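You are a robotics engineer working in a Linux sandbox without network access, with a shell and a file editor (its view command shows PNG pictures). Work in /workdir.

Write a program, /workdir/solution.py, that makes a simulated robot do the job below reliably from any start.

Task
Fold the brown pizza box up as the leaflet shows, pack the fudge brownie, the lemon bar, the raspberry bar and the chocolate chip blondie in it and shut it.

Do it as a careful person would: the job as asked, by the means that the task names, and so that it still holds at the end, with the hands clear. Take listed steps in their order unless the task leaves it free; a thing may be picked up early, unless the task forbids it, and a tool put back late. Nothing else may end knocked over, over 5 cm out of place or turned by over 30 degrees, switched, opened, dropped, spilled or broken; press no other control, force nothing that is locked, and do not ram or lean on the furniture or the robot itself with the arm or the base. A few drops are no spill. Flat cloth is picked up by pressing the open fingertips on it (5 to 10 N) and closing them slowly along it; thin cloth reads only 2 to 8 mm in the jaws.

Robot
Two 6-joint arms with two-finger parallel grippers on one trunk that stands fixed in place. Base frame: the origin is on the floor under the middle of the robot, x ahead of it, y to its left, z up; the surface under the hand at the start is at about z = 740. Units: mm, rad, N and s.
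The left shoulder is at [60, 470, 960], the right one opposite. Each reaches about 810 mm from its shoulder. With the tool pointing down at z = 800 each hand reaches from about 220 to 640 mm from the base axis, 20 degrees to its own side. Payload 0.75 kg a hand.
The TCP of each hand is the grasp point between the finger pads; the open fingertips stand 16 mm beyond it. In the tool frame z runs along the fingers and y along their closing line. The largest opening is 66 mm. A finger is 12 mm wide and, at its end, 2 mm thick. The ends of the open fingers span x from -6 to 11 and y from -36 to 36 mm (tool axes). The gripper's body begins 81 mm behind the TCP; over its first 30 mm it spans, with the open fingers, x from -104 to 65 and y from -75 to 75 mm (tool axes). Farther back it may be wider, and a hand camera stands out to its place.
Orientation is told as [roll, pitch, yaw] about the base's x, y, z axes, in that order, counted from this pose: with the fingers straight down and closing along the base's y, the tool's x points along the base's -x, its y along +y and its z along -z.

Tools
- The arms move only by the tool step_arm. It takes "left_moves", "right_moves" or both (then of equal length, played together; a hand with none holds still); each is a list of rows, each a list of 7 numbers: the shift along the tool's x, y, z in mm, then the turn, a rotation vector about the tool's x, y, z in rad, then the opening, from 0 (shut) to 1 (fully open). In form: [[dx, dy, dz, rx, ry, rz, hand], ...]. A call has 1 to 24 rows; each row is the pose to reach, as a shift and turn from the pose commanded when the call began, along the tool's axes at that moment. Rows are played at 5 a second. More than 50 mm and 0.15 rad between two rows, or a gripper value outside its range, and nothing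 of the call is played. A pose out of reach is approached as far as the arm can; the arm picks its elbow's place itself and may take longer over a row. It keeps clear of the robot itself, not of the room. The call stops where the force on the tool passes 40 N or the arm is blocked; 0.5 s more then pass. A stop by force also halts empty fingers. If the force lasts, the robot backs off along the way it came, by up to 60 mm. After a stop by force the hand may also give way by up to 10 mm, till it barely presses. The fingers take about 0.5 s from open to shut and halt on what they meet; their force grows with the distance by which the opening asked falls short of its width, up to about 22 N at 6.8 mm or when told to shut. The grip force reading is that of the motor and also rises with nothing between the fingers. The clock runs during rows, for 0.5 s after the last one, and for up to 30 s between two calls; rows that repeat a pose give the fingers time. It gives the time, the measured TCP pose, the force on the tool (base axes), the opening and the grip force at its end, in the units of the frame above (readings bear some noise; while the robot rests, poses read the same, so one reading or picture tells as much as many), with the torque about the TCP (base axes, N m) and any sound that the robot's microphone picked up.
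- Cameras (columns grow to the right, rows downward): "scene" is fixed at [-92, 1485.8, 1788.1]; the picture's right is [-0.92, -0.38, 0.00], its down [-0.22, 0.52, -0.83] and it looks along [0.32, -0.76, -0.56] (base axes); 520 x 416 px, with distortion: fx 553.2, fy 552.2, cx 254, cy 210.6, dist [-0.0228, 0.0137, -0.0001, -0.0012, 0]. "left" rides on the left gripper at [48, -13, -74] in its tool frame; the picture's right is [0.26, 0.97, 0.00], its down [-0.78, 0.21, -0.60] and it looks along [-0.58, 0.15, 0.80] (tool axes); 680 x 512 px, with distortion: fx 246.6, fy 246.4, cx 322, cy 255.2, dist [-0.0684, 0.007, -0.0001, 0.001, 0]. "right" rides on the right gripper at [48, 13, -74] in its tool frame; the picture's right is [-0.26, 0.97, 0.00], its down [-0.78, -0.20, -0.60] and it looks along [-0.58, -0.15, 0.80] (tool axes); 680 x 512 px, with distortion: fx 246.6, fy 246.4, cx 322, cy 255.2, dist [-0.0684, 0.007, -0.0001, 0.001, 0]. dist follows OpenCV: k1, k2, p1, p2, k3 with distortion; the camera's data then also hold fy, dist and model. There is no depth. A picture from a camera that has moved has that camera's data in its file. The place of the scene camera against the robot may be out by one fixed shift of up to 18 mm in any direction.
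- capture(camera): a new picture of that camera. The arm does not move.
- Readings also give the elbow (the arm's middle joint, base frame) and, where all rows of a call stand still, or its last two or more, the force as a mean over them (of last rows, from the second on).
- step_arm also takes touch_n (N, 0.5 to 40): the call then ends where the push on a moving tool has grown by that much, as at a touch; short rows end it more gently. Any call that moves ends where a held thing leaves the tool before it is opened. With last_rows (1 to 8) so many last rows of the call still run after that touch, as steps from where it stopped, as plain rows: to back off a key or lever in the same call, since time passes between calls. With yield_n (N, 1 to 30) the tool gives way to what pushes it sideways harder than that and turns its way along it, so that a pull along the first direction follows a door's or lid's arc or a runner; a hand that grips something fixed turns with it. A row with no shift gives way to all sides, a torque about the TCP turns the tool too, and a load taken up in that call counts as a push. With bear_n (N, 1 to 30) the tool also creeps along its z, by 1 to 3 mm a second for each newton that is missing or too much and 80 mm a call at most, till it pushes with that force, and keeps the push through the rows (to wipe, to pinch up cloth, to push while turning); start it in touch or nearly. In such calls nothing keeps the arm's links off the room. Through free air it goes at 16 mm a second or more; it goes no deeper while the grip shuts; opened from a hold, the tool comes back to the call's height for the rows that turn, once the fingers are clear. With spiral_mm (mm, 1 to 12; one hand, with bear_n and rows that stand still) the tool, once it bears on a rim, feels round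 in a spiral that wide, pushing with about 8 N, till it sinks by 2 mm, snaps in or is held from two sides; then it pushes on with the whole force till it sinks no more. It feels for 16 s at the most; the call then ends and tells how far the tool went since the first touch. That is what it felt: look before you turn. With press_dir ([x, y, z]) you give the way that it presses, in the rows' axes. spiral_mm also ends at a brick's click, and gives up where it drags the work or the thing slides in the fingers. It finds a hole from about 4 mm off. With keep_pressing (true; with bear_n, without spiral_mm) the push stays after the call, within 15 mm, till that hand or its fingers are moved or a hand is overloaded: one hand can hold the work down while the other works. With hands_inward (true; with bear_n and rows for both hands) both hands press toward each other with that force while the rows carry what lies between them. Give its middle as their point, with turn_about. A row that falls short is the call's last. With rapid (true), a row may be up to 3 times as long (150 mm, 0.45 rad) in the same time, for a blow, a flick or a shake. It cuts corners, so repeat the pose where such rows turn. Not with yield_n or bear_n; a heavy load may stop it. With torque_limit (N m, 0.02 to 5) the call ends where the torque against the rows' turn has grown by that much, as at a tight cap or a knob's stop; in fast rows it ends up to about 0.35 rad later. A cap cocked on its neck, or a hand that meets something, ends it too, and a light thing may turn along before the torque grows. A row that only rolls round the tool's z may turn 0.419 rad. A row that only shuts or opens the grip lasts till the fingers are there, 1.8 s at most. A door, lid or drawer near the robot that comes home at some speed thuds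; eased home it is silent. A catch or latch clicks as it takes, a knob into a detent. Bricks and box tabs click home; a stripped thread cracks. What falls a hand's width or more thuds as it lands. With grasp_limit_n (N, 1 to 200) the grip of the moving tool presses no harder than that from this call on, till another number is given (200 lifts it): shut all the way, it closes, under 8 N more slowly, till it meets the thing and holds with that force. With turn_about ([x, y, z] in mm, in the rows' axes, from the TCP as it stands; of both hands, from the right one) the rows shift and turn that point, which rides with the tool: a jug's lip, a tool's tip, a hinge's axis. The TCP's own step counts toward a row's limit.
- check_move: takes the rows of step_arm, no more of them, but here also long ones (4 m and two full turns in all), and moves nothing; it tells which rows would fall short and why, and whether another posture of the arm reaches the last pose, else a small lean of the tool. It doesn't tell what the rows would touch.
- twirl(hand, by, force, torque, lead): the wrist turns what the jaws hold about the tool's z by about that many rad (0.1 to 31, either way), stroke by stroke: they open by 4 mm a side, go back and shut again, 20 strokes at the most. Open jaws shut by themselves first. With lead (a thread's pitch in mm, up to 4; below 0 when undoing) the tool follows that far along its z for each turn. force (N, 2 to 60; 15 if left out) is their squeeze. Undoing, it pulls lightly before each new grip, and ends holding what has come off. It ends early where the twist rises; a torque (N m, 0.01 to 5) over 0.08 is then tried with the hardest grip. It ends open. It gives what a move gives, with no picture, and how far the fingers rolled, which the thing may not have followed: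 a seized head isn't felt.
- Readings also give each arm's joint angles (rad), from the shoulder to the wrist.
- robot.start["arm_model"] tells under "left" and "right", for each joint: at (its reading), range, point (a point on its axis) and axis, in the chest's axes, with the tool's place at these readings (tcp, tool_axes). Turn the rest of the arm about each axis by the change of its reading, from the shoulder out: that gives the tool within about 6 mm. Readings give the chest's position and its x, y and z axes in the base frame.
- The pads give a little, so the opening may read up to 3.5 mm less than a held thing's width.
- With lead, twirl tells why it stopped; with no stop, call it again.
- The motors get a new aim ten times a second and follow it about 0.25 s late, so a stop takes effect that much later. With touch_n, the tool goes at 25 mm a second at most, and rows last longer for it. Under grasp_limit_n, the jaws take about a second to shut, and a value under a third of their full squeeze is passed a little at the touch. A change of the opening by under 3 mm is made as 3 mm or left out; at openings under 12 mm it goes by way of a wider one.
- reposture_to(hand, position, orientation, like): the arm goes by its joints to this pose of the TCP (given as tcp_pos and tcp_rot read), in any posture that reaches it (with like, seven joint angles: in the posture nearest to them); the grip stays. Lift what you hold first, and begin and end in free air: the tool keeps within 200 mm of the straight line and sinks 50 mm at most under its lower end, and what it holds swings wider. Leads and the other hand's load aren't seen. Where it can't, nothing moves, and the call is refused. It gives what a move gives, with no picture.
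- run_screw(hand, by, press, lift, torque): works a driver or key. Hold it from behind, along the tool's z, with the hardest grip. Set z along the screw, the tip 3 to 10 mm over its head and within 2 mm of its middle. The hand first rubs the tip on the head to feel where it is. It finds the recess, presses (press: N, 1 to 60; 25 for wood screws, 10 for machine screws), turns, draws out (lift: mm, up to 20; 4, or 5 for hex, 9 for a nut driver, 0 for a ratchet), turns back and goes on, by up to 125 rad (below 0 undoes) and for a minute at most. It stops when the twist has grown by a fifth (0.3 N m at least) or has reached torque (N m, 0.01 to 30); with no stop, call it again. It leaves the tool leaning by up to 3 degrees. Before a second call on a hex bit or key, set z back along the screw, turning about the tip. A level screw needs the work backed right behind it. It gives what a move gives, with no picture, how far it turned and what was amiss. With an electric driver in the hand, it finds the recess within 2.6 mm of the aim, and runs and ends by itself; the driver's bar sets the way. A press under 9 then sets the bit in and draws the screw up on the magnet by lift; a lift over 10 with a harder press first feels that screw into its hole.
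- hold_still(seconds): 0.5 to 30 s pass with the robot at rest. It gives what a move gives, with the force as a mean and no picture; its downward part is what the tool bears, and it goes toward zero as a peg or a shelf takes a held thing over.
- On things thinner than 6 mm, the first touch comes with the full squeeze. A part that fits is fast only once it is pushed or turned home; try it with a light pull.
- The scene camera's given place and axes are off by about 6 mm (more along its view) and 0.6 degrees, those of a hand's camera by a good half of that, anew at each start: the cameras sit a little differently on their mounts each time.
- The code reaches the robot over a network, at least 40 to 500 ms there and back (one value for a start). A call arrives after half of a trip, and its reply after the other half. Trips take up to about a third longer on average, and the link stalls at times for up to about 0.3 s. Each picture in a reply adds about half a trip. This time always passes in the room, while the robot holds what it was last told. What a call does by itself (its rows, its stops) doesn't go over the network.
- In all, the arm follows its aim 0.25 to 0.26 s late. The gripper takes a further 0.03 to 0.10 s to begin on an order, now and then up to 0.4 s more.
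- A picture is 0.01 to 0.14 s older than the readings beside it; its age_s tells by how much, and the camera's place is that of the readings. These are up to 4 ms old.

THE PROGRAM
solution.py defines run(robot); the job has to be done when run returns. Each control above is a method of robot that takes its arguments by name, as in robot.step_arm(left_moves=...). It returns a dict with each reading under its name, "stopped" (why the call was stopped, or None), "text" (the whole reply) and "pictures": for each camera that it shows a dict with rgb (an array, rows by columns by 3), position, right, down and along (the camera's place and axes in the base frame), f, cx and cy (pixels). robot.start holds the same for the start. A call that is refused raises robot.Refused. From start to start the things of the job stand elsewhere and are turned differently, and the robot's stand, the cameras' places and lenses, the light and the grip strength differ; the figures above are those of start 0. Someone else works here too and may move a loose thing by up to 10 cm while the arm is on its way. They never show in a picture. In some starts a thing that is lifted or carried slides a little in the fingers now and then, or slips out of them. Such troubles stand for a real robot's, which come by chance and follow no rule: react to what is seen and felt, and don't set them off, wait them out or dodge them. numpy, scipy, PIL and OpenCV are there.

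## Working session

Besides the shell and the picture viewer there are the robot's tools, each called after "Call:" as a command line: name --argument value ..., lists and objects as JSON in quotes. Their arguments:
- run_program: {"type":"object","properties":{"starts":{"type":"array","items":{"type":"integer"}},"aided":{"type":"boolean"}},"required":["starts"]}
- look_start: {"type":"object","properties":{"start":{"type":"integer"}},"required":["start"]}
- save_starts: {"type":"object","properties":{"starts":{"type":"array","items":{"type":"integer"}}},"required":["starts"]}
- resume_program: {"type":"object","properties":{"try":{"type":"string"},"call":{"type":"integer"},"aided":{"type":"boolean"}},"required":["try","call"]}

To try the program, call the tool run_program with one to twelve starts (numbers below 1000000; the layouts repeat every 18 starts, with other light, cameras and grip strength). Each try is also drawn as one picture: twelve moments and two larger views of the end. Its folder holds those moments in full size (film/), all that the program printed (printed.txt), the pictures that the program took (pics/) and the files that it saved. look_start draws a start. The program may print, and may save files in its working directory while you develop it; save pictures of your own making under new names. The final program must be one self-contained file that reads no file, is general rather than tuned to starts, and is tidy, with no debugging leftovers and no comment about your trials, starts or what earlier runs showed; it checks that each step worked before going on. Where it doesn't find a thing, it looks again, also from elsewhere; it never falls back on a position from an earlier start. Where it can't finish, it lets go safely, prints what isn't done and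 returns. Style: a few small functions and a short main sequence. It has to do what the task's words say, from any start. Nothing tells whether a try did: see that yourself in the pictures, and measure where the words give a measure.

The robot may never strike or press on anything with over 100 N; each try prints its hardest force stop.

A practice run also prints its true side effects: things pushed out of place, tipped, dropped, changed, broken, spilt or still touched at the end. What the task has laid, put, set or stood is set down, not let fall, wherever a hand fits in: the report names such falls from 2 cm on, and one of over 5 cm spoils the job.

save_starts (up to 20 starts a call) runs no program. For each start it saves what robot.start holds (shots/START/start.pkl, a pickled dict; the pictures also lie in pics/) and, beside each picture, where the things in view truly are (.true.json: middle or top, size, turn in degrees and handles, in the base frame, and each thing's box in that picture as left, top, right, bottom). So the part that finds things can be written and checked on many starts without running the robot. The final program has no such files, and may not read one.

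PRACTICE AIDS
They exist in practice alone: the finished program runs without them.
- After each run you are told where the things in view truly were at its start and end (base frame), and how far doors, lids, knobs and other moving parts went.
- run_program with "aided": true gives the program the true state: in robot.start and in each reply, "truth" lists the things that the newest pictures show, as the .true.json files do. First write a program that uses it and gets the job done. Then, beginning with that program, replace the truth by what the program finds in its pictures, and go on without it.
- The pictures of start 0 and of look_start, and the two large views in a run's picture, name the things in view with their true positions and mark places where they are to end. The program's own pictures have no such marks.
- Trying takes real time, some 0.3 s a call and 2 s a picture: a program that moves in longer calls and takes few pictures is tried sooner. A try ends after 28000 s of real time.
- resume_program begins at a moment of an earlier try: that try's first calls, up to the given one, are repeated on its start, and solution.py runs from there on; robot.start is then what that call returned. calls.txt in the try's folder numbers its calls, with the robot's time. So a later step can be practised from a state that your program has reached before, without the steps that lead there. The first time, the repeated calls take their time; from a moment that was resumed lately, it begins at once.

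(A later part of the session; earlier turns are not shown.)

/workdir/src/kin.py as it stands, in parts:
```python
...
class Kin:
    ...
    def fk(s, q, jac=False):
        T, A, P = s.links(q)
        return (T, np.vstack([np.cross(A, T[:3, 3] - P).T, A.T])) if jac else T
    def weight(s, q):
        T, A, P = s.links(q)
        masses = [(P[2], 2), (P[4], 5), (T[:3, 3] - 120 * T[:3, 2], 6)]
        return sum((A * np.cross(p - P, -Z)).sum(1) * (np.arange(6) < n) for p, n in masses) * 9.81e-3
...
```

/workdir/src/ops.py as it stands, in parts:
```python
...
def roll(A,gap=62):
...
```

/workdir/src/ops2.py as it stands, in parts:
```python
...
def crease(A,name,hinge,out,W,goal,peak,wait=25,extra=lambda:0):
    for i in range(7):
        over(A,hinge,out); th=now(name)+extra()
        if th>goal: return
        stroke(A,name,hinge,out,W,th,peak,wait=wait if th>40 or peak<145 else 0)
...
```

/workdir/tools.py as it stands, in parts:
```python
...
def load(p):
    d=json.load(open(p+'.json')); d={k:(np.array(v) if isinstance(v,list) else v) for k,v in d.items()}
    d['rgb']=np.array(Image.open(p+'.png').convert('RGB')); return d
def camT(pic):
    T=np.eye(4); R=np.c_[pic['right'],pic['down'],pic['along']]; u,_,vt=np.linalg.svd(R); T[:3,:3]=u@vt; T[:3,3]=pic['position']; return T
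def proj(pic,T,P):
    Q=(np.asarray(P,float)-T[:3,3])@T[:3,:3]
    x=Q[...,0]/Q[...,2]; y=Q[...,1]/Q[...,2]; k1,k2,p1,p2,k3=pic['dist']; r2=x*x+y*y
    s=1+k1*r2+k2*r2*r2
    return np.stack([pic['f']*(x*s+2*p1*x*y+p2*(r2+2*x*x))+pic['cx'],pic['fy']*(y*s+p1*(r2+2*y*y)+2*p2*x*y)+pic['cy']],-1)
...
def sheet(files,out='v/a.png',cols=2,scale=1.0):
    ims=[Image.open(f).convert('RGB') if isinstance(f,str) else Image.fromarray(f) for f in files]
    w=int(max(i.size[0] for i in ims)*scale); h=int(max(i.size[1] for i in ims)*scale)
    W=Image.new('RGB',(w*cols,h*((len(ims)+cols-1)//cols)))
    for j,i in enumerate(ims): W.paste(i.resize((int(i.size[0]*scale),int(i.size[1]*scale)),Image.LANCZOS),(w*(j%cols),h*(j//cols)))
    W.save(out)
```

View /workdir/v/a.png

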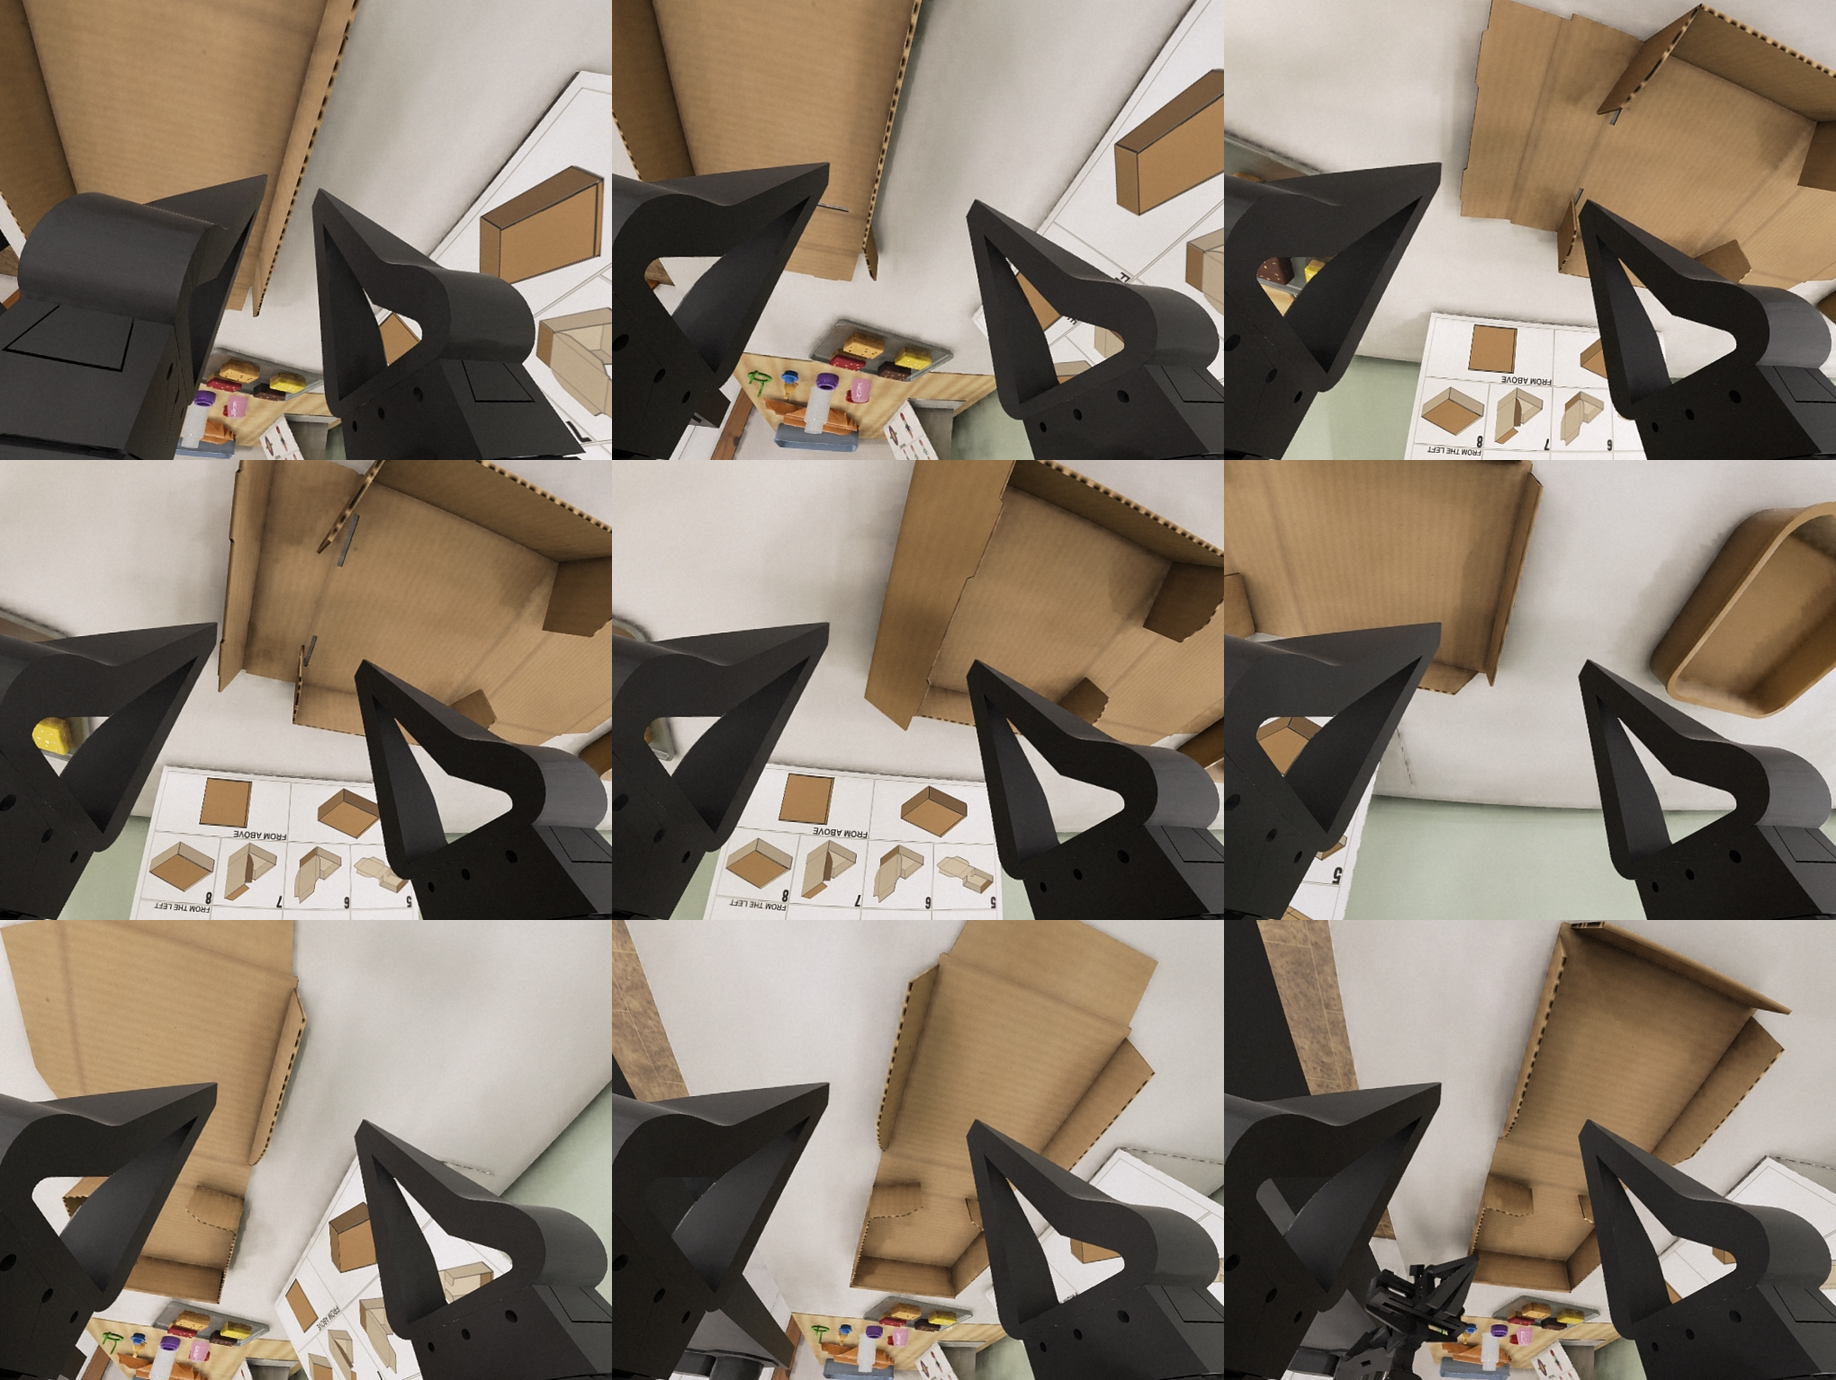

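```bash
cd /workdir && cat > src/blank.py <<'E'
# ---------------------------------------------------------------- the blank
# Its own frame: x toward the right wall, y toward the lid, z up from the table.
CARD = 2.7


def panel_list():
    """(name, parent, outline laid flat); outlines run anticlockwise and begin with their crease."""
    def mirrored(points, sx, sy=1):
        points = np.array(points, float) * [sx, sy]
        return points if sx * sy > 0 else np.roll(points[::-1], 2, 0)

    def strip(y0, half0, y1, half1):
        return np.sign(y1 - y0) * np.array([(-half0, 0), (half0, 0), (half1, 0), (-half1, 0)]) \
            + np.outer([y0, y0, y1, y1], [0, 1])

    wall = [(91.4, 93.3), (91.4, -93.3), (144.5, -93.3), (144.5, 93.3)]
    ear = [(94.8, 93.3), (142.7, 93.3), (142.7, 134), (133, 153.8), (94.8, 153.8)]
    wing = [(85.6, 326.6), (85.6, 156.6), (95.6, 157.8), (107.8, 167.8), (121, 185.6), (130.8, 205), (130.8, 305.6)]
    tab = [(66.5, -208.6), (33, -208.6), (34, -211.3), (65.5, -211.3)]
    panels = [('floor', None, strip(-96.5, 91.4, 96.7, 91.4)),
              ('front', 'floor', strip(-96.5, 93, -149.7, 93)),
              ('top', 'front', strip(-149.7, 91, -156.3, 90)),
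              ('inner', 'top', strip(-156.3, 88.9, -208.6, 85.3)),
              ('back', 'floor', strip(96.7, 91.4, 149.7, 91.4)),
              ('lid', 'back', strip(149.7, 85.6, 331.8, 85.6)),
              ('flap', 'lid', strip(331.8, 82, 377.6, 70))]
    for side, sx in (('left', -1), ('right', 1)):
        panels += [(side, 'floor', mirrored(wall, sx)),
                   (side + ' front ear', side, mirrored(ear, sx, -1)),
                   (side + ' back ear', side, mirrored(ear, sx)),
                   (side + ' wing', 'lid', mirrored(wing, sx)),
                   (side + ' tab', 'inner', mirrored(tab, sx))]
    return panels


class Blank:
    """The panels as a tree of hinges, with points along their edges and on their faces."""

    def __init__(self):
        self.names, parents, self.outlines = zip(*panel_list())
        count = len(self.names)
        self.parent = [self.names.index(p) if p else -1 for p in parents]
        self.hinge = np.array([[*o[0], CARD / 2] for o in self.outlines])
        self.axis = np.array([unit([*(o[1] - o[0]), 0]) for o in self.outlines])
        self.moves = np.eye(count, dtype=bool)
        for i in range(1, count):
            self.moves[:, i] |= self.moves[:, self.parent[i]]
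        self.sides = np.zeros((count, 3, 7))
        edges = []
        for i, outline in enumerate(self.outlines):
            for k, (a, b) in enumerate(zip(outline, np.roll(outline, -1, 0))):
                along, steps = unit(b - a), int(norm(b - a) / 6)
                out = np.array([along[1], -along[0]])
                self.sides[i, :, k] = [*out, -out @ a]
                edges += [(i, *(a + (b - a) * (j + 0.5) / steps), CARD / 2, *out, 0) for j in range(steps)]
        edges = np.array(edges)
        self.owner, self.point, self.out = edges[:, 0].astype(int), edges[:, 1:4], edges[:, 4:]
        beside = self.flat_panel(self.point + 0.5 * self.out)
        self.crease = np.where(beside < 0, -1, np.maximum(beside, self.owner))
        grid = np.mgrid[-140:141:14, -203:378:14, 0:1].reshape(3, -1).T + CARD / 2 * Z
        owner = self.flat_panel(grid)
        self.face, self.face_owner = grid[owner >= 0], owner[owner >= 0]

    def within(self, xy):
        """Whether points (panel, point, 2) lie within their panel's outline."""
        return (xy @ self.sides[:, :2] + self.sides[:, 2:]).max(2) <= 0

    def flat_panel(self, points):
        inside = self.within(points[None, :, :2])
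        return np.where(inside.any(0), inside.argmax(0), -1)

    def frames(self, base, angles):
        """Where each panel is, for the floor's pose and the creases' angles (degrees)."""
        turns = Rot.from_rotvec(self.axis * np.radians(angles)[:, None]).as_matrix()
        frames = [base]
        for i in range(1, len(self.names)):
            frames.append(frames[self.parent[i]] @ pose(self.hinge[i] - turns[i] @ self.hinge[i], turns[i]))
        return np.array(frames)

    def hits(self, frames, eye, points):
        """How far along each ray from the eye (1 at its point) it meets each panel; inf where it misses."""
        origin = (eye - frames[:, None, :3, 3]) @ frames[:, :3, :3]
        rays = (points - eye) @ frames[:, :3, :3]
        far = (CARD / 2 - origin[..., 2]) / (rays[..., 2] + 1e-9)
        return np.where(self.within(origin[..., :2] + far[..., None] * rays[..., :2]) & (far > 0), far, np.inf)


def placed(frames, owner, points, shift=1):
    return np.einsum('nij,nj->ni', frames[owner, :3, :3], points) + shift * frames[owner, :3, 3]


E
cat > src/geo.py <<'E'
import cv2
import numpy as np
from numpy.linalg import inv, norm
from scipy.ndimage import map_coordinates
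from scipy.spatial.transform import Rotation as Rot

# ---------------------------------------------------------------- geometry (mm and degrees)
X, Y, Z = np.eye(3)
DOWN = np.diag([-1., 1, -1])
TIP = 16.0


def sin(degrees):
    return np.sin(np.radians(degrees))


def cos(degrees):
    return np.cos(np.radians(degrees))


def unit(v):
    v = np.asarray(v, float)
    return v / norm(v, axis=-1, keepdims=True)


def heading(v):
    return np.degrees(np.arctan2(v[1], v[0]))


def pose(p=(0, 0, 0), R=np.eye(3)):
    T = np.eye(4)
    T[:3, :3], T[:3, 3] = R, p
    return T


def turn(axis, degrees):
    return Rot.from_rotvec(np.radians(degrees) * unit(axis)).as_matrix()


def rotvec(R):
    return Rot.from_matrix(R).as_rotvec()


def nudged(v):
    """The pose of a small shift (mm) and turn (degrees)."""
    return pose(v[:3], Rot.from_rotvec(np.radians(v[3:])).as_matrix())


def axes(z, y):
    z = unit(z)
    y = unit(y - z * (z @ y))
    return np.c_[np.cross(y, z), y, z]


def at(p, R, local=(0, 0, TIP)):
    """The pose with these axes whose point `local` lies at p."""
    return pose(np.array(p, float) - R @ local, R)


def between(A, B, t):
    swing = Rot.from_rotvec(rotvec(A[:3, :3].T @ B[:3, :3]) * t).as_matrix()
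    return pose(A[:3, 3] + (B[:3, 3] - A[:3, 3]) * t, A[:3, :3] @ swing)


def xf(T, points):
    return np.asarray(points, float) @ T[:3, :3].T + T[:3, 3]


E
cat > /tmp/p1.py <<'E'
import sys; sys.path.insert(0,'/workdir')
from tools import *
import glob
out=[]
for s in range(0,18,2):
    p=load(f'shots/{s}/pics/000_left'); q=load(f'shots/{s}/pics/000_right')
    for pic,sg in((p,1),(q,-1)):
        u,v=np.meshgrid(np.arange(800),np.arange(600)); x=(u-400)/250*sg; y=(v-300)/250
        uv=proj(pic,np.eye(4),np.stack([x,y,np.ones_like(x)],-1)).astype(np.float32)
        out.append(cv2.remap(pic['rgb'],uv[...,0],uv[...,1],cv2.INTER_LINEAR))
    print(s,p['f'],p['cx'],p['cy'],q['f'],q['cx'],q['cy'])
a=np.array(out); m=a.max(0); d=(a.max(-1)<75).mean(0)
m=np.ascontiguousarray(m); m[::50]=(255,0,0); m[:,::50]=(255,0,0)
sheet([m,(np.dstack([d]*3)*255).astype(np.uint8)],cols=2,scale=1.2)
E
python /tmp/p1.py
```

```text
0 246.6 322.0 255.2 246.6 322.0 255.2
2 246.6 322.0 255.2 246.6 322.0 255.2
4 246.6 322.0 255.2 246.6 322.0 255.2
6 246.6 322.0 255.2 246.6 322.0 255.2
8 246.6 322.0 255.2 246.6 322.0 255.2
10 246.6 322.0 255.2 246.6 322.0 255.2
12 246.6 322.0 255.2 246.6 322.0 255.2
14 246.6 322.0 255.2 246.6 322.0 255.2
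16 246.6 322.0 255.2 246.6 322.0 255.2
```

View /workdir/v/a.png

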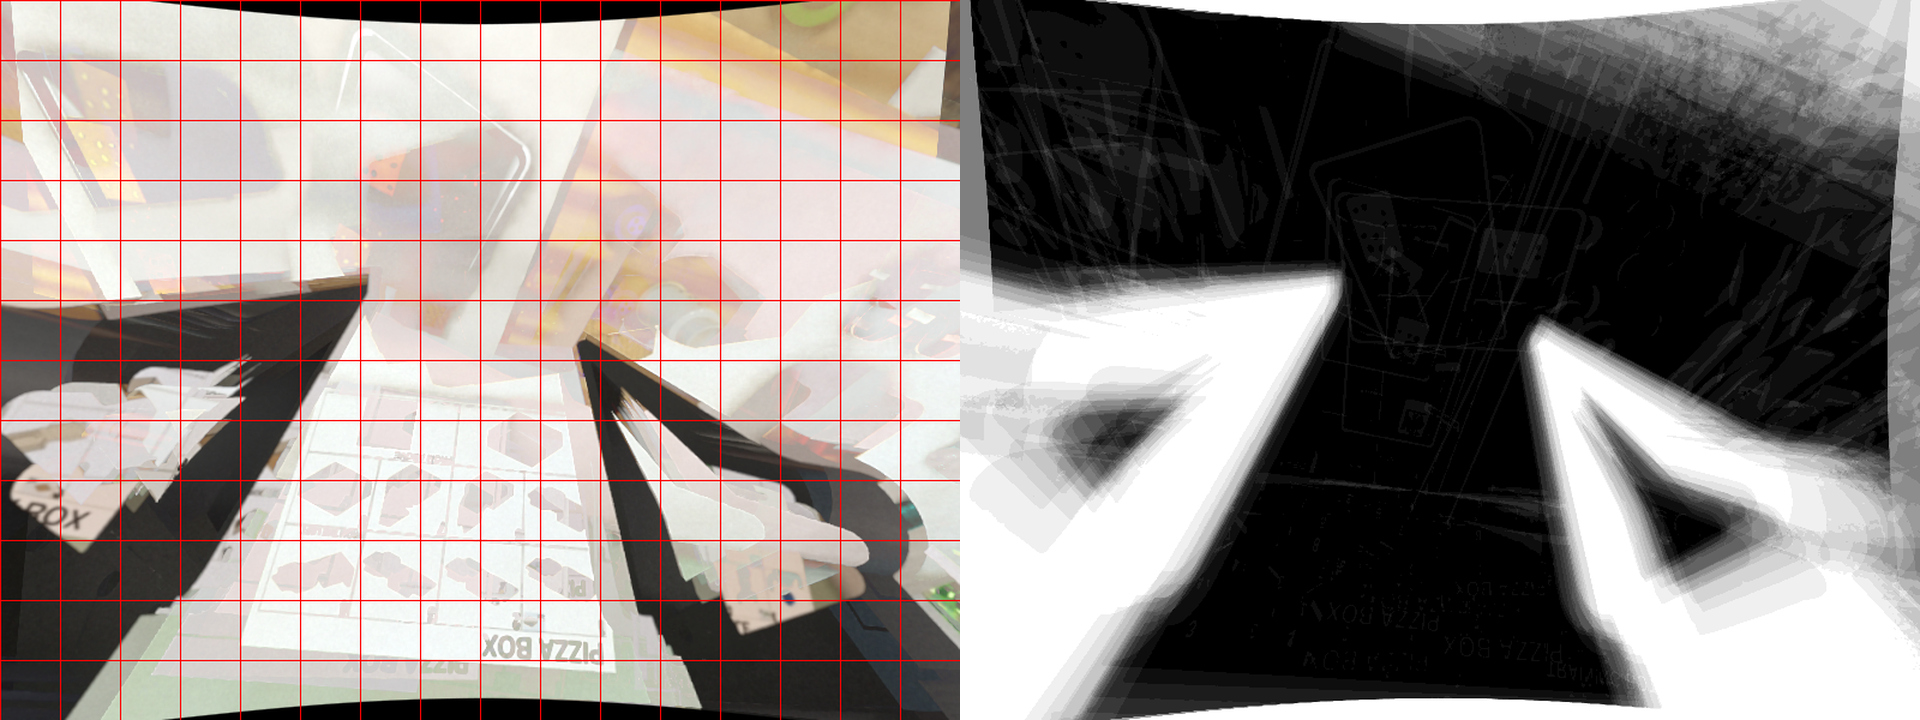

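```bash
cd /workdir && cat > src/view.py <<'E'
# ---------------------------------------------------------------- pictures
BLANK = Blank()
FINGERS = [np.array([(-2, -0.42), (-0.27, -0.35), (-0.26, -0.2), (-0.73, 0.75), (-1.3, 1.5), (-2, 1.5)]),
           np.array([(0.33, -0.2), (1.05, 0.13), (2, 0.2), (2, 1.5), (0.7, 1.5), (0.35, 0.8), (0.22, -0.08)])]


class View:
    """One picture, freed of its distortion, as maps of what matters for finding card."""

    def __init__(self, picture, camera):
        self.camera = camera
        self.K = np.array([[picture['f'], 0, picture['cx']], [0, picture['f'], picture['cy']], [0, 0, 1.]])
        lens = self.K + np.diag([0, picture['fy'] - picture['f'], 0])
        self.rgb = cv2.undistort(picture['rgb'].astype(np.float32), lens, np.array(picture['dist']), None, self.K)
        u, _, vt = np.linalg.svd(np.c_[picture['right'], picture['down'], picture['along']])
        self.T = pose(picture['position'], u @ vt)
        pale = (self.rgb.min(2) > 0.72 * self.rgb.max(2)) & (self.rgb[..., 1] > 110)
        self.rgb /= np.median(self.rgb[pale], 0)
        logs = np.log(cv2.GaussianBlur(self.rgb, (0, 0), 0.8) + 0.04)
        self.warm, self.grey, self.blue = logs[..., 0] - logs[..., 2], logs[..., 1], self.rgb[..., 2]
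        hue = (logs[..., 0] - logs[..., 1]) / np.maximum(self.warm, 0.05)
        self.card = np.clip((self.warm - 0.2) / 0.2, 0, 1) * (abs(hue - 0.38) < 0.2)
        hidden = cv2.morphologyEx((self.rgb.max(2) < 0.22).astype(np.uint8), cv2.MORPH_OPEN, np.ones((7, 7)))
        for outline in FINGERS if camera != 'scene' else []:
            corners = outline * [1 if camera == 'left' else -1, 1] * self.K[0, 0] + self.K[:2, 2]
            cv2.fillPoly(hidden, [corners.astype(np.int32)], 1)
        self.clear = 1. - cv2.dilate(hidden, np.ones((7, 7)), borderValue=1)

    def pixels(self, points):
        seen = (points - self.T[:3, 3]) @ self.T[:3, :3]
        return seen[..., :2] / np.maximum(seen[..., 2:], 1) * self.K[0, 0] + self.K[:2, 2]

    def rays(self, pixels):
        flat = (pixels - self.K[:2, 2]) / self.K[0, 0]
        return flat @ self.T[:3, :2].T + self.T[:3, 2]

    @staticmethod
    def read(image, pixels):
        return map_coordinates(image, [pixels[..., 1], pixels[..., 0]], order=1)

    def edges(self, frames, angles, chosen):
        """Of the chosen edge points those in sight: (index, place, pixel, outward normal, against the table?)."""
        index = np.flatnonzero(chosen)
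        owner, eye = BLANK.owner[index], self.T[:3, 3]
        point, out = placed(frames, owner, BLANK.point[index]), placed(frames, owner, BLANK.out[index], 0)
        face, crease = frames[owner, :3, 2], BLANK.crease[index]
        side = unit(np.cross(np.cross(face, out), point - eye))
        side *= np.where((side * out).sum(1) < 0, -1, 1)[:, None]
        pixel = self.pixels(point)
        normal = unit(side @ self.T[:3, :2])
        rim = point + CARD / 2 * np.where(crease[:, None] < 0, np.sign((side * face).sum(1))[:, None] * face, side)
        beyond = eye + self.rays(self.pixels(rim) + 3 * normal)
        outline = np.isinf(BLANK.hits(frames, eye, beyond).min(0))
        covered = (1 - BLANK.hits(frames, eye, point).min(0)) * norm(point - eye, axis=1) > 5
        keep = ~covered & (self.read(self.clear, pixel) > 0.99) & (outline | (crease < 0) | (abs(angles[crease]) > 30))
        point = np.where(outline[:, None], rim, point)[keep]
        return index[keep], point, self.pixels(point), normal[keep], outline[keep]

    def strength(self, pixel, normal, outline, reach):
        """How much it looks like the edge (0 to 1) at each half pixel along each normal."""
        steps = np.arange(-reach - 3, reach + 3.1, 0.5)
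        along = np.array([-2.5, 0, 2.5])[:, None, None, None] * (normal @ [[0, 1], [-1, 0]])[:, None]
        line = pixel[:, None] + steps[:, None] * normal[:, None]
        blue, grey = (self.read(image, line + along).mean(0) for image in (self.blue, self.grey))
        warm, clear = self.read(self.warm, line), self.read(self.clear, line)

        def rise(values, half):
            return values[:, 6 + half:values.shape[1] - 6 + half] - values[:, 6 - half:values.shape[1] - 6 - half]

        against = rise(blue, 2).clip(0) / 0.25 * np.clip(-rise(warm, 5) / 0.25, 0, 1)
        shade = sum(abs(rise(np.roll(grey, k, 1), 2)) for k in (-3, -1, 1, 3)) / 4 / 0.12
        value = np.where(outline[:, None], against, shade) * clear[:, 6:-6]
        return steps[6:-6], value / (1 + value)

    def matches(self, frames, angles, chosen, reach):
        """Edge points in sight with the offset (pixels) of the edge found near each, and its strength."""
        index, point, pixel, normal, outline = self.edges(frames, angles, chosen)
        steps, value = self.strength(pixel, normal, outline, reach)
        best = (value * (1 - 0.4 * (steps / reach) ** 2)).argmax(1)
        top = value[np.arange(len(best)), best]
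        peak = (value - 0.75 * top[:, None]).clip(0) * (abs(steps - steps[best, None]) < 2.2)
        return index, point, normal, outline, peak @ steps / (peak.sum(1) + 1e-9), top


E
cat > offv.py <<'E'
import pickle,glob,json,time,sys
from PIL import Image
for f in ('geo','blank','view'): exec(open(f'/workdir/src/{f}.py').read())
np.set_printoptions(precision=1,suppress=True,linewidth=220)
from tools import load,sheet
def draw(v,frames,angles,scale=1.5,reach=3):
    im=cv2.resize(np.clip(v.rgb*210,0,255).astype(np.uint8),None,fx=scale,fy=scale,interpolation=cv2.INTER_CUBIC)
    i,p,n,o,off,top=v.matches(frames,angles,np.ones(len(BLANK.owner),bool),reach)
    for u,oo,t in zip(v.pixels(p),o,top):
        c=(255,0,0) if t<0.25 else (0,200,0) if oo else (0,80,255)
        cv2.circle(im,tuple((((u+0.5)*scale-0.5)*8).round().astype(int)),12,c,-1,cv2.LINE_AA,3)
    return im
def slide_search(v,base,angles,span,yaw):
    """planar search"""
    fr=BLANK.frames(base,angles); eye=v.T[:3,3]
    ins=placed(fr,BLANK.face_owner,BLANK.face)
    g=xf(base,np.mgrid[-190:191:16,-260:430:16,0:1].reshape(3,-1).T); out=g[np.isinf(BLANK.hits(fr,eye,g).min(0))]
    P=np.r_[ins,out]; w=np.r_[np.ones(len(ins)),-0.6*np.ones(len(out))]; m=cv2.GaussianBlur((v.card-0.5)*v.clear,(0,0),3)
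    best=np.zeros(3); step=np.array([span,span,yaw])/3
    for k in range(4):
        C=best+np.mgrid[-3:4,-3:4,-3:4].reshape(3,-1).T*step if k==0 else best+np.mgrid[-2:3,-2:3,-2:3].reshape(3,-1).T*step
        Ts=[base@pose([c[0],c[1],0],turn(Z,c[2]))@inv(base) for c in C]
        sc=np.array([v.read(m,v.pixels(xf(T,P)))@w for T in Ts]); best=C[sc.argmax()]; step=step/2
    return Ts[sc.argmax()]@base
def pnp(v,base,angles,reaches=(16,10,6,3,2,2),prior=(30,5)):
    fr=BLANK.frames(base,angles); al=np.ones(len(BLANK.owner),bool)
    for reach in reaches:
        i,p,n,o,off,top=v.matches(fr,angles,al,reach)
        k=(top>0.3)&o; p,n,off=p[k],n[k],off[k]; tgt=(v.pixels(p)*n).sum(1)+off
        for it in range(3):
            T0=v.T; r=tgt-(v.pixels(p)*n).sum(1); J=[]
            for e in np.eye(6): v.T=T0@nudged(e*0.01); J.append(((v.pixels(p)*n).sum(1)-tgt+r)/0.01)
            J=np.array(J).T; w=1/(1+(r/(0.2*reach+0.2))**2); H=J.T*w@J
            d=np.linalg.solve(H+np.diag(1/np.repeat(prior,3)**2),J.T@(w*r)); v.T=T0@nudged(d)
    return i[k],r,H,(k.sum(),o.sum())
E
cat > t9.py <<'E'
from offv import *
res={}
for d in sorted(glob.glob('runs/08[01]_*')):
    log,servo,MODEL=pickle.load(open(d+'/cal.pkl','rb')); fs=[f for f in sorted(glob.glob(d+'/pics/*.png')) if '/000_' not in f]; out=[]; ims=[]
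    D={}
    for l,f in zip(log,fs):
        b=l['box']; B=pose([*b['centre'][:2],740],turn(Z,b['yaw'])); v=View(load(f[:-4]),l['h']); T0=v.T.copy(); a=np.zeros(17)
        B2=slide_search(v,B,a,45,9); v.T=B@inv(B2)@v.T
        i,r,H,n=pnp(v,B,a); cov=inv(H+np.eye(6)*1e-6)
        l.update(T=v.T.copy(),T0=T0,H=H,n=n,rms=np.median(abs(r)),i=i,r=r,B=B); out.append(l)
        if d.endswith('t9') and len(out)%7==1: ims.append(draw(v,BLANK.frames(B,a),a))
        if d.endswith('t9'): print(l['h'],n,f"{l['rms']:.2f}",v.T[:3,3]-T0[:3,3],np.degrees(rotvec(v.T[:3,:3]@T0[:3,:3].T)),np.sqrt(np.diag(cov))[:3])
    res[d]=(out,servo,MODEL)
    if ims: sheet(ims,cols=3,scale=0.62)
    print(d,np.sort([l['n'][0]/max(1,l['n'][1]) for l in out])[:5].round(2).tolist(),np.sort([l['rms'] for l in out])[-5:].round(2).tolist())
pickle.dump(res,open('v/cal.pkl','wb'))
E
time python t9.py
```

```text
runs/080_start4 [0.3, 0.41, 0.62, 0.62, 0.64] [0.26, 0.26, 0.27, 0.35, 0.53]
runs/081_start0 [0.36, 0.6, 0.65, 0.65, 0.69] [0.28, 0.34, 0.48, 0.51, 0.61]
runs/081_start1 [0.49, 0.65, 0.68, 0.73, 0.77] [0.31, 0.32, 0.34, 0.61, 0.65]
runs/081_start11 [0.68, 0.74, 0.77, 0.8, 0.82] [0.28, 0.29, 0.29, 0.32, 0.33]
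runs/081_start16 [0.51, 0.65, 0.7, 0.7, 0.71] [0.18, 0.19, 0.19, 0.19, 0.24]
left (np.int64(133), np.int64(139)) 0.11 [-2.7  4.8  5.1] [-3.1 -1.6  2.6] [1.6 1.5 0.8]
left (np.int64(177), np.int64(193)) 0.15 [-10.5   1.6   2.2] [-2.   2.1  0.6] [1.1 0.8 0.5]
left (np.int64(103), np.int64(105)) 0.24 [-12.3  -0.8   3.7] [-3.1  0.3  0.6] [1.8 4.3 1.6]
left (np.int64(134), np.int64(152)) 0.39 [-9.8  2.5 -0.4] [-1.8  1.7  1.8] [0.7 0.5 0.3]
left (np.int64(179), np.int64(197)) 0.16 [-4.6  2.3  6.9] [-2.6  2.   0.9] [0.8 1.6 0.5]
left (np.int64(161), np.int64(179)) 0.19 [ 0.8  3.4 -0.6] [-1.6  2.8  1.9] [1.8 1.  1.1]
left (np.int64(142), np.int64(156)) 0.11 [-9.   8.4 -0.2] [-2.3 -2.7  2.6] [1.2 1.6 1. ]
left (np.int64(178), np.int64(200)) 0.18 [0.1 4.5 0.3] [-1.9  2.6  0.5] [1.8 2.3 1.2]
left (np.int64(193), np.int64(226)) 0.19 [-4.6  8.2  4.8] [-2.4 -2.7  2.1] [1.9 1.7 0.8]
left (np.int64(144), np.int64(166)) 0.19 [-6.   7.1  3. ] [-3.5 -1.3  1. ] [0.9 1.6 1. ]
left (np.int64(141), np.int64(183)) 0.23 [-6.9  1.9  3.8] [-3.3  0.5  0.6] [1.  1.3 0.7]
left (np.int64(215), np.int64(219)) 0.19 [-7.  -0.6 -1.8] [-1.   2.9  0.8] [1.  0.9 0.4]
left (np.int64(111), np.int64(112)) 0.10 [-2.1  1.   8.9] [-3.   0.7  2.3] [1.4 1.2 0.7]
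left (np.int64(175), np.int64(192)) 0.23 [-4.7  5.   1.1] [-2.7 -2.4  1.8] [1.  1.2 0.4]
left (np.int64(139), np.int64(180)) 0.24 [-0.8  5.4  1.9] [-3.6  0.3  0.7] [3.8 3.1 1.5]
left (np.int64(143), np.int64(164)) 0.18 [-1.1  2.9  3.9] [-2.3 -1.5  3. ] [0.7 0.7 0.4]
left (np.int64(157), np.int64(181)) 0.25 [-4.5  2.7  5.3] [-3.3 -0.7  1.6] [1.1 1.1 0.3]
left (np.int64(200), np.int64(207)) 0.20 [-6.6  3.4 -4. ] [-0.5  2.6  2.2] [0.7 0.5 0.2]
left (np.int64(174), np.int64(182)) 0.22 [-3.3  1.4  7.8] [-3.2  0.9  1.5] [0.8 0.8 0.2]
left (np.int64(122), np.int64(147)) 0.17 [-3.9  3.6  5.7] [-3.   1.6  0.5] [2.5 2.3 1. ]
right (np.int64(117), np.int64(136)) 0.11 [-3.3 -4.4  4.5] [ 1.7  0.9 -0.4] [2.2 1.8 1.3]
right (np.int64(75), np.int64(197)) 1.00 [-15.  129.4 113.8] [ -9.5  10.5 -15.3] [4.5 4.3 1.2]
right (np.int64(108), np.int64(136)) 0.22 [-1.5 -3.   8.6] [1.7 0.9 0.5] [1.  1.7 1.1]
right (np.int64(120), np.int64(167)) 0.28 [ 47.   70.4 -33. ] [3.2 1.7 1.2] [3.3 2.4 4.5]
right (np.int64(91), np.int64(94)) 0.09 [ -4.  -10.1  -3.2] [ 0.2  0.5 -1.6] [4.  1.7 1.1]
right (np.int64(131), np.int64(133)) 0.10 [ -3.9 -10.7   6.8] [-0.1  1.2 -1.7] [1.6 4.9 1. ]
right (np.int64(170), np.int64(194)) 0.15 [ 2.7 -5.9  5.7] [ 1.4 -0.4 -1.8] [0.7 0.9 1.1]
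right (np.int64(199), np.int64(202)) 0.22 [ 1.1 -9.3  4.5] [ 1.7  0.2 -1.3] [1.1 0.9 0.8]
right (np.int64(229), np.int64(236)) 0.14 [  6.2 -10.3   3.2] [ 1.4  0.2 -1.8] [0.9 1.4 0.7]
right (np.int64(219), np.int64(232)) 0.18 [ 0.2 -7.1  7.8] [ 1.9  0.9 -0.8] [0.8 1.  0.3]
right (np.int64(198), np.int64(216)) 0.13 [ 4.6 -9.8  7.4] [ 1.6 -0.3 -1.7] [1.5 1.4 0.7]
right (np.int64(222), np.int64(238)) 0.16 [ 0.3 -6.2  3.1] [ 1.9  0.2 -1. ] [1.1 0.4 1. ]
right (np.int64(250), np.int64(268)) 0.16 [ 2.5 -8.2  6.4] [ 2.2  0.5 -0.7] [0.9 1.3 0.4]
right (np.int64(170), np.int64(172)) 0.20 [-0.7 -5.   2.4] [2.2 0.5 0.3] [2.2 1.4 1. ]
right (np.int64(179), np.int64(185)) 0.18 [ 3.5 -6.7  5.6] [ 1.9  0.4 -1. ] [1.7 1.6 1.7]
right (np.int64(178), np.int64(183)) 0.18 [ 0.9 -6.2  2.6] [ 1.8  0.3 -1.1] [2.2 1.7 1.4]
right (np.int64(168), np.int64(178)) 0.20 [-1.8 -7.5  3.5] [1.6 1.4 0.4] [2.1 1.4 0.6]
right (np.int64(70), np.int64(73)) 0.11 [ -7.9 -27.1   7.4] [ 1.6 -0.5 -1. ] [ 8.4 32.9 31.6]
right (np.int64(196), np.int64(201)) 0.17 [-2.  -5.1 10.6] [ 1.   1.3 -0.1] [1.6 1.6 0.6]
right (np.int64(123), np.int64(151)) 0.16 [-0.4 -7.3  3.2] [ 2.   0.3 -0.5] [1.2 1.4 0.5]
runs/081_start9 [0.38, 0.72, 0.77, 0.77, 0.79] [0.24, 0.25, 0.28, 0.39, 1.0]
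real	1m7.283s
user	1m4.488s
sys	0m1.004s
```

View /workdir/v/a.png

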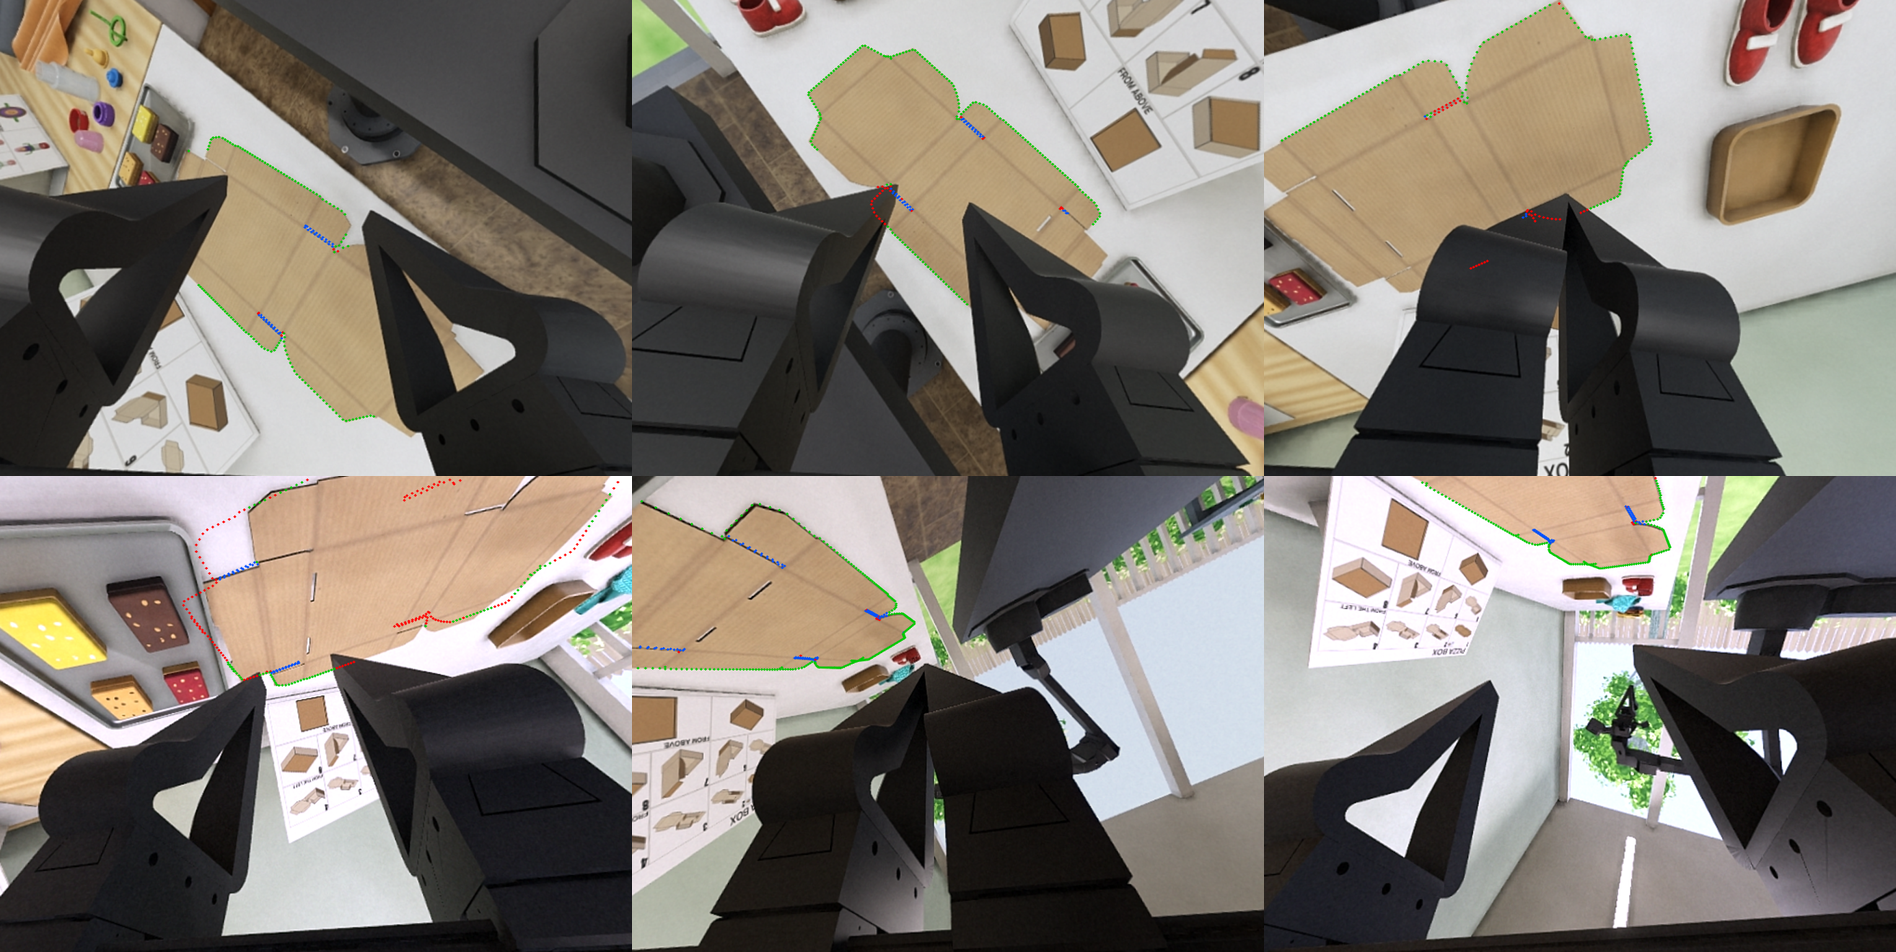

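```bash
cd /workdir && cat > t10.py <<'E'
from offv import *
exec(open('src/kin.py').read())
from scipy.optimize import least_squares
res=pickle.load(open('v/cal.pkl','rb'))
def lg(T): return np.r_[T[:3,3],np.degrees(rotvec(T[:3,:3]))]
SETS=[]
for d,(log,servo,MODEL) in res.items():
    for h in('left','right'):
        kin=Kin(MODEL[h],np.array([0,0,960.])); sv=[s for s in servo if s[0]==h]
        Ls=[]
        for l in log:
            if l['h']!=h or l['rms']>0.3 or l['n'][0]<0.7*l['n'][1] or l['n'][0]<90 or norm(l['T'][:3,3]-l['T0'][:3,3])>45: continue
            k=[i for i,s in enumerate(sv) if np.allclose(s[3],l['read'])][-1]
            l['dq']=sv[k][4]-sv[k-1][4]; l['g']=kin.weight(l['qr']); l['M']=inv(l['read'])@l['T0']
            C=inv(l['H'])*0.5**2+np.diag([0.3]*3+[0.05]*3)**2; l['W']=np.linalg.cholesky(inv(C)).T; Ls.append(l)
        SETS.append((d[-7:],h,kin,Ls))
def fit(kin,Ls,terms):
    sig=np.concatenate([t[1] for t in terms]); n=np.cumsum([0]+[len(t[1]) for t in terms])
    def cam(x,l):
        dq=np.zeros(6); M=l['M']; Bs=np.eye(4)
        for (name,_,fn),a,b in zip(terms,n,n[1:]):
            if name=='mount': M=M@nudged(x[a:b])
            elif name=='base': Bs=pose([0,0,960])@nudged(x[a:b])@pose([0,0,-960])
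            else: dq=dq+fn(x[a:b],l)
        return Bs@kin.fk(l['qr']+np.radians(dq))@M
    f=lambda x:np.concatenate([l['W']@lg(inv(l['T'])@cam(x,l)) for l in Ls]+[x/sig])
    s=least_squares(f,np.zeros(len(sig)),loss='soft_l1',f_scale=2)
    tip=[(xf(cam(s.x,l),[0,-20,100])-xf(l['T'],[0,-20,100])) for l in Ls]; rot=[lg(inv(l['T'])@cam(s.x,l))[3:] for l in Ls]
    return s.x,np.mean(s.fun[:-len(sig)]**2),np.median(norm(tip,axis=1)),np.median(norm(rot,axis=1)),[s.x[a:b] for a,b in zip(n,n[1:])]
off=('off',[3]*6,lambda x,l:x); mount=('mount',[3,3,3,.4,.4,.4],None); flex=('flex',[.3,.3,.3,2,2,.01],lambda x,l:x*l['g']); base=('base',[2,2,2,.3,.3,.3],None)
back=('back',[.5]*6,lambda x,l:x*np.sign(l['dq'])); gs=('gs',[.5]*6,lambda x,l:x*np.tanh(l['g']/0.05)); sc=('scale',[1]*6,lambda x,l:x*l['qr'])
if __name__=='__main__':
  print([len(s[3]) for s in SETS]); print(np.array([l['g'] for l in SETS[0][3]])[:6])
  for terms in ([off,mount],[off,mount,flex],[off,mount,flex,base],[off,mount,flex,back],[off,mount,flex,gs],[off,mount,flex,sc]):
    R=[fit(k,Ls,terms) for _,_,k,Ls in SETS]; print([t[0] for t in terms]); print(' chi',np.array([r[1] for r in R]),'\n tip',np.array([r[2] for r in R]),'\n rot',np.array([r[3] for r in R]).round(2).tolist())
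    if len(terms)==3:
        for s,r in zip(SETS,R): print(s[0],s[1][0],*[np.round(x,2).tolist() for x in r[4]])
E
time python t10.py
```

```text
[14, 17, 16, 15, 14, 18, 17, 20, 17, 20, 19, 17]
[[ 0.  13.   5.7  0.3 -0.2  0. ]
 [ 0.   5.4  5.8 -0.   0.1 -0. ]
 [ 0.   8.5  5.6 -0.  -0.1 -0. ]
 [ 0.  10.3  5.9 -0.   0.1 -0. ]
 [ 0.   7.5  5.9  0.1  0.1  0. ]
 [ 0.  10.   5.8  0.1 -0.1  0. ]]
['off', 'mount']
 chi [19.7  1.8  3.6  5.1  4.8  4.8 12.3 10.  10.7  4.1  6.4  4.3] 
 tip [3.2 1.4 2.  2.7 2.4 1.8 3.5 3.2 2.9 2.  2.3 2.5] 
 rot [0.32, 0.22, 0.26, 0.36, 0.31, 0.22, 0.48, 0.49, 0.27, 0.21, 0.29, 0.19]
['off', 'mount', 'flex']
 chi [17.5  1.7  3.   4.8  3.4  3.9  9.7  9.1  8.4  3.9  6.2  4.1] 
 tip [2.9 1.3 1.9 2.5 2.2 1.6 3.6 3.  2.6 1.9 2.3 2.5] 
 rot [0.27, 0.21, 0.29, 0.29, 0.27, 0.24, 0.45, 0.48, 0.25, 0.2, 0.3, 0.18]
_start4 l [-0.69, 0.42, -0.67, 1.31, 1.75, -1.24] [4.11, 2.43, 0.21, 0.48, -0.19, -0.17] [0.0, -0.05, 0.02, -0.52, 0.14, -0.0]
_start4 r [-0.69, -0.09, 0.32, 1.22, 1.19, 1.37] [-0.92, 2.7, -2.41, -0.03, 0.18, 0.25] [0.0, 0.01, -0.03, 0.08, -0.06, -0.0]
_start0 l [0.11, -0.38, 0.08, -0.48, -0.28, 0.23] [1.15, 0.62, 2.52, -0.29, -0.14, -0.15] [0.0, -0.01, 0.08, 0.32, 0.22, -0.0]
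_start0 r [0.26, 1.47, -1.33, -2.0, 1.96, -0.26] [-4.83, 4.78, 4.28, 0.13, 0.39, 0.28] [-0.0, -0.03, 0.04, -0.28, -0.23, 0.0]
_start1 l [0.15, 0.65, 0.6, -1.47, 1.32, 2.29] [2.91, 1.45, 1.07, -0.2, 0.3, 0.11] [0.0, -0.01, -0.2, -0.72, 0.2, 0.0]
_start1 r [0.58, -0.82, 1.35, 0.41, -2.84, 2.04] [0.85, -2.81, 2.47, -0.08, 0.23, 0.17] [0.0, 0.04, -0.14, 0.42, 0.11, -0.0]
start11 l [0.36, -0.29, -0.07, 0.07, -1.62, 4.23] [1.83, 3.62, -6.32, 0.05, -0.16, -0.24] [-0.0, -0.03, 0.08, 0.85, 0.07, 0.0]
start11 r [0.52, -0.4, 0.47, -0.33, -1.91, -0.82] [1.21, -0.48, -0.51, -0.33, -0.04, 0.02] [-0.0, 0.03, -0.07, 0.14, 0.3, 0.0]
start16 l [-0.66, -1.15, 1.07, 2.43, -1.78, -1.99] [7.59, -1.85, -3.67, -0.33, -0.31, -0.26] [-0.0, 0.05, -0.02, 0.64, 0.29, 0.0]
start16 r [0.69, -0.53, 0.48, -0.21, -2.29, 2.27] [1.2, -3.25, 4.62, -0.15, 0.06, 0.03] [-0.0, 0.01, -0.03, 0.21, 0.03, 0.0]
_start9 l [-1.07, -0.3, 0.63, 3.01, -1.17, -0.6] [3.16, 0.35, -7.85, -0.01, -0.19, -0.2] [-0.0, -0.0, -0.02, -0.03, -0.31, 0.0]
_start9 r [-0.49, -0.19, 0.07, 1.9, -0.72, -0.65] [-1.72, 2.53, -8.1, -0.4, 0.26, 0.22] [-0.0, 0.01, 0.0, -0.03, -0.18, -0.0]
['off', 'mount', 'flex', 'base']
 chi [2.2 1.5 2.2 1.1 2.4 1.6 2.8 1.9 1.4 1.1 1.9 1.8] 
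 tip [1.3 1.1 1.7 1.1 1.9 0.9 1.9 1.4 1.1 1.  1.1 1.3] 
 rot [0.19, 0.18, 0.25, 0.19, 0.32, 0.15, 0.25, 0.2, 0.18, 0.12, 0.15, 0.17]
['off', 'mount', 'flex', 'back']
 chi [17.2  1.7  2.9  4.5  3.4  3.8  8.9  8.7  8.2  3.6  5.9  4. ] 
 tip [3.  1.2 1.9 2.5 2.3 1.6 3.3 2.9 2.8 2.  2.2 2.4] 
 rot [0.27, 0.2, 0.3, 0.3, 0.26, 0.25, 0.43, 0.44, 0.27, 0.2, 0.27, 0.18]
['off', 'mount', 'flex', 'gs']
 chi [17.4  1.7  3.   4.7  3.4  3.9  9.4  9.1  8.1  3.7  6.2  3.8] 
 tip [3.  1.3 1.9 2.6 2.2 1.6 3.3 2.9 2.5 1.9 2.3 2.4] 
 rot [0.31, 0.21, 0.29, 0.29, 0.27, 0.24, 0.48, 0.49, 0.27, 0.21, 0.3, 0.17]
['off', 'mount', 'flex', 'scale']
 chi [11.7  1.5  3.   4.2  2.6  3.6  9.3  7.9  6.7  3.5  5.8  3.6] 
 tip [2.7 1.2 1.9 2.7 1.7 1.5 3.5 2.6 2.3 1.9 2.2 2. ] 
 rot [0.28, 0.16, 0.3, 0.28, 0.32, 0.26, 0.47, 0.46, 0.23, 0.23, 0.28, 0.2]
real	1m10.346s
user	1m8.548s
sys	0m0.121s
```

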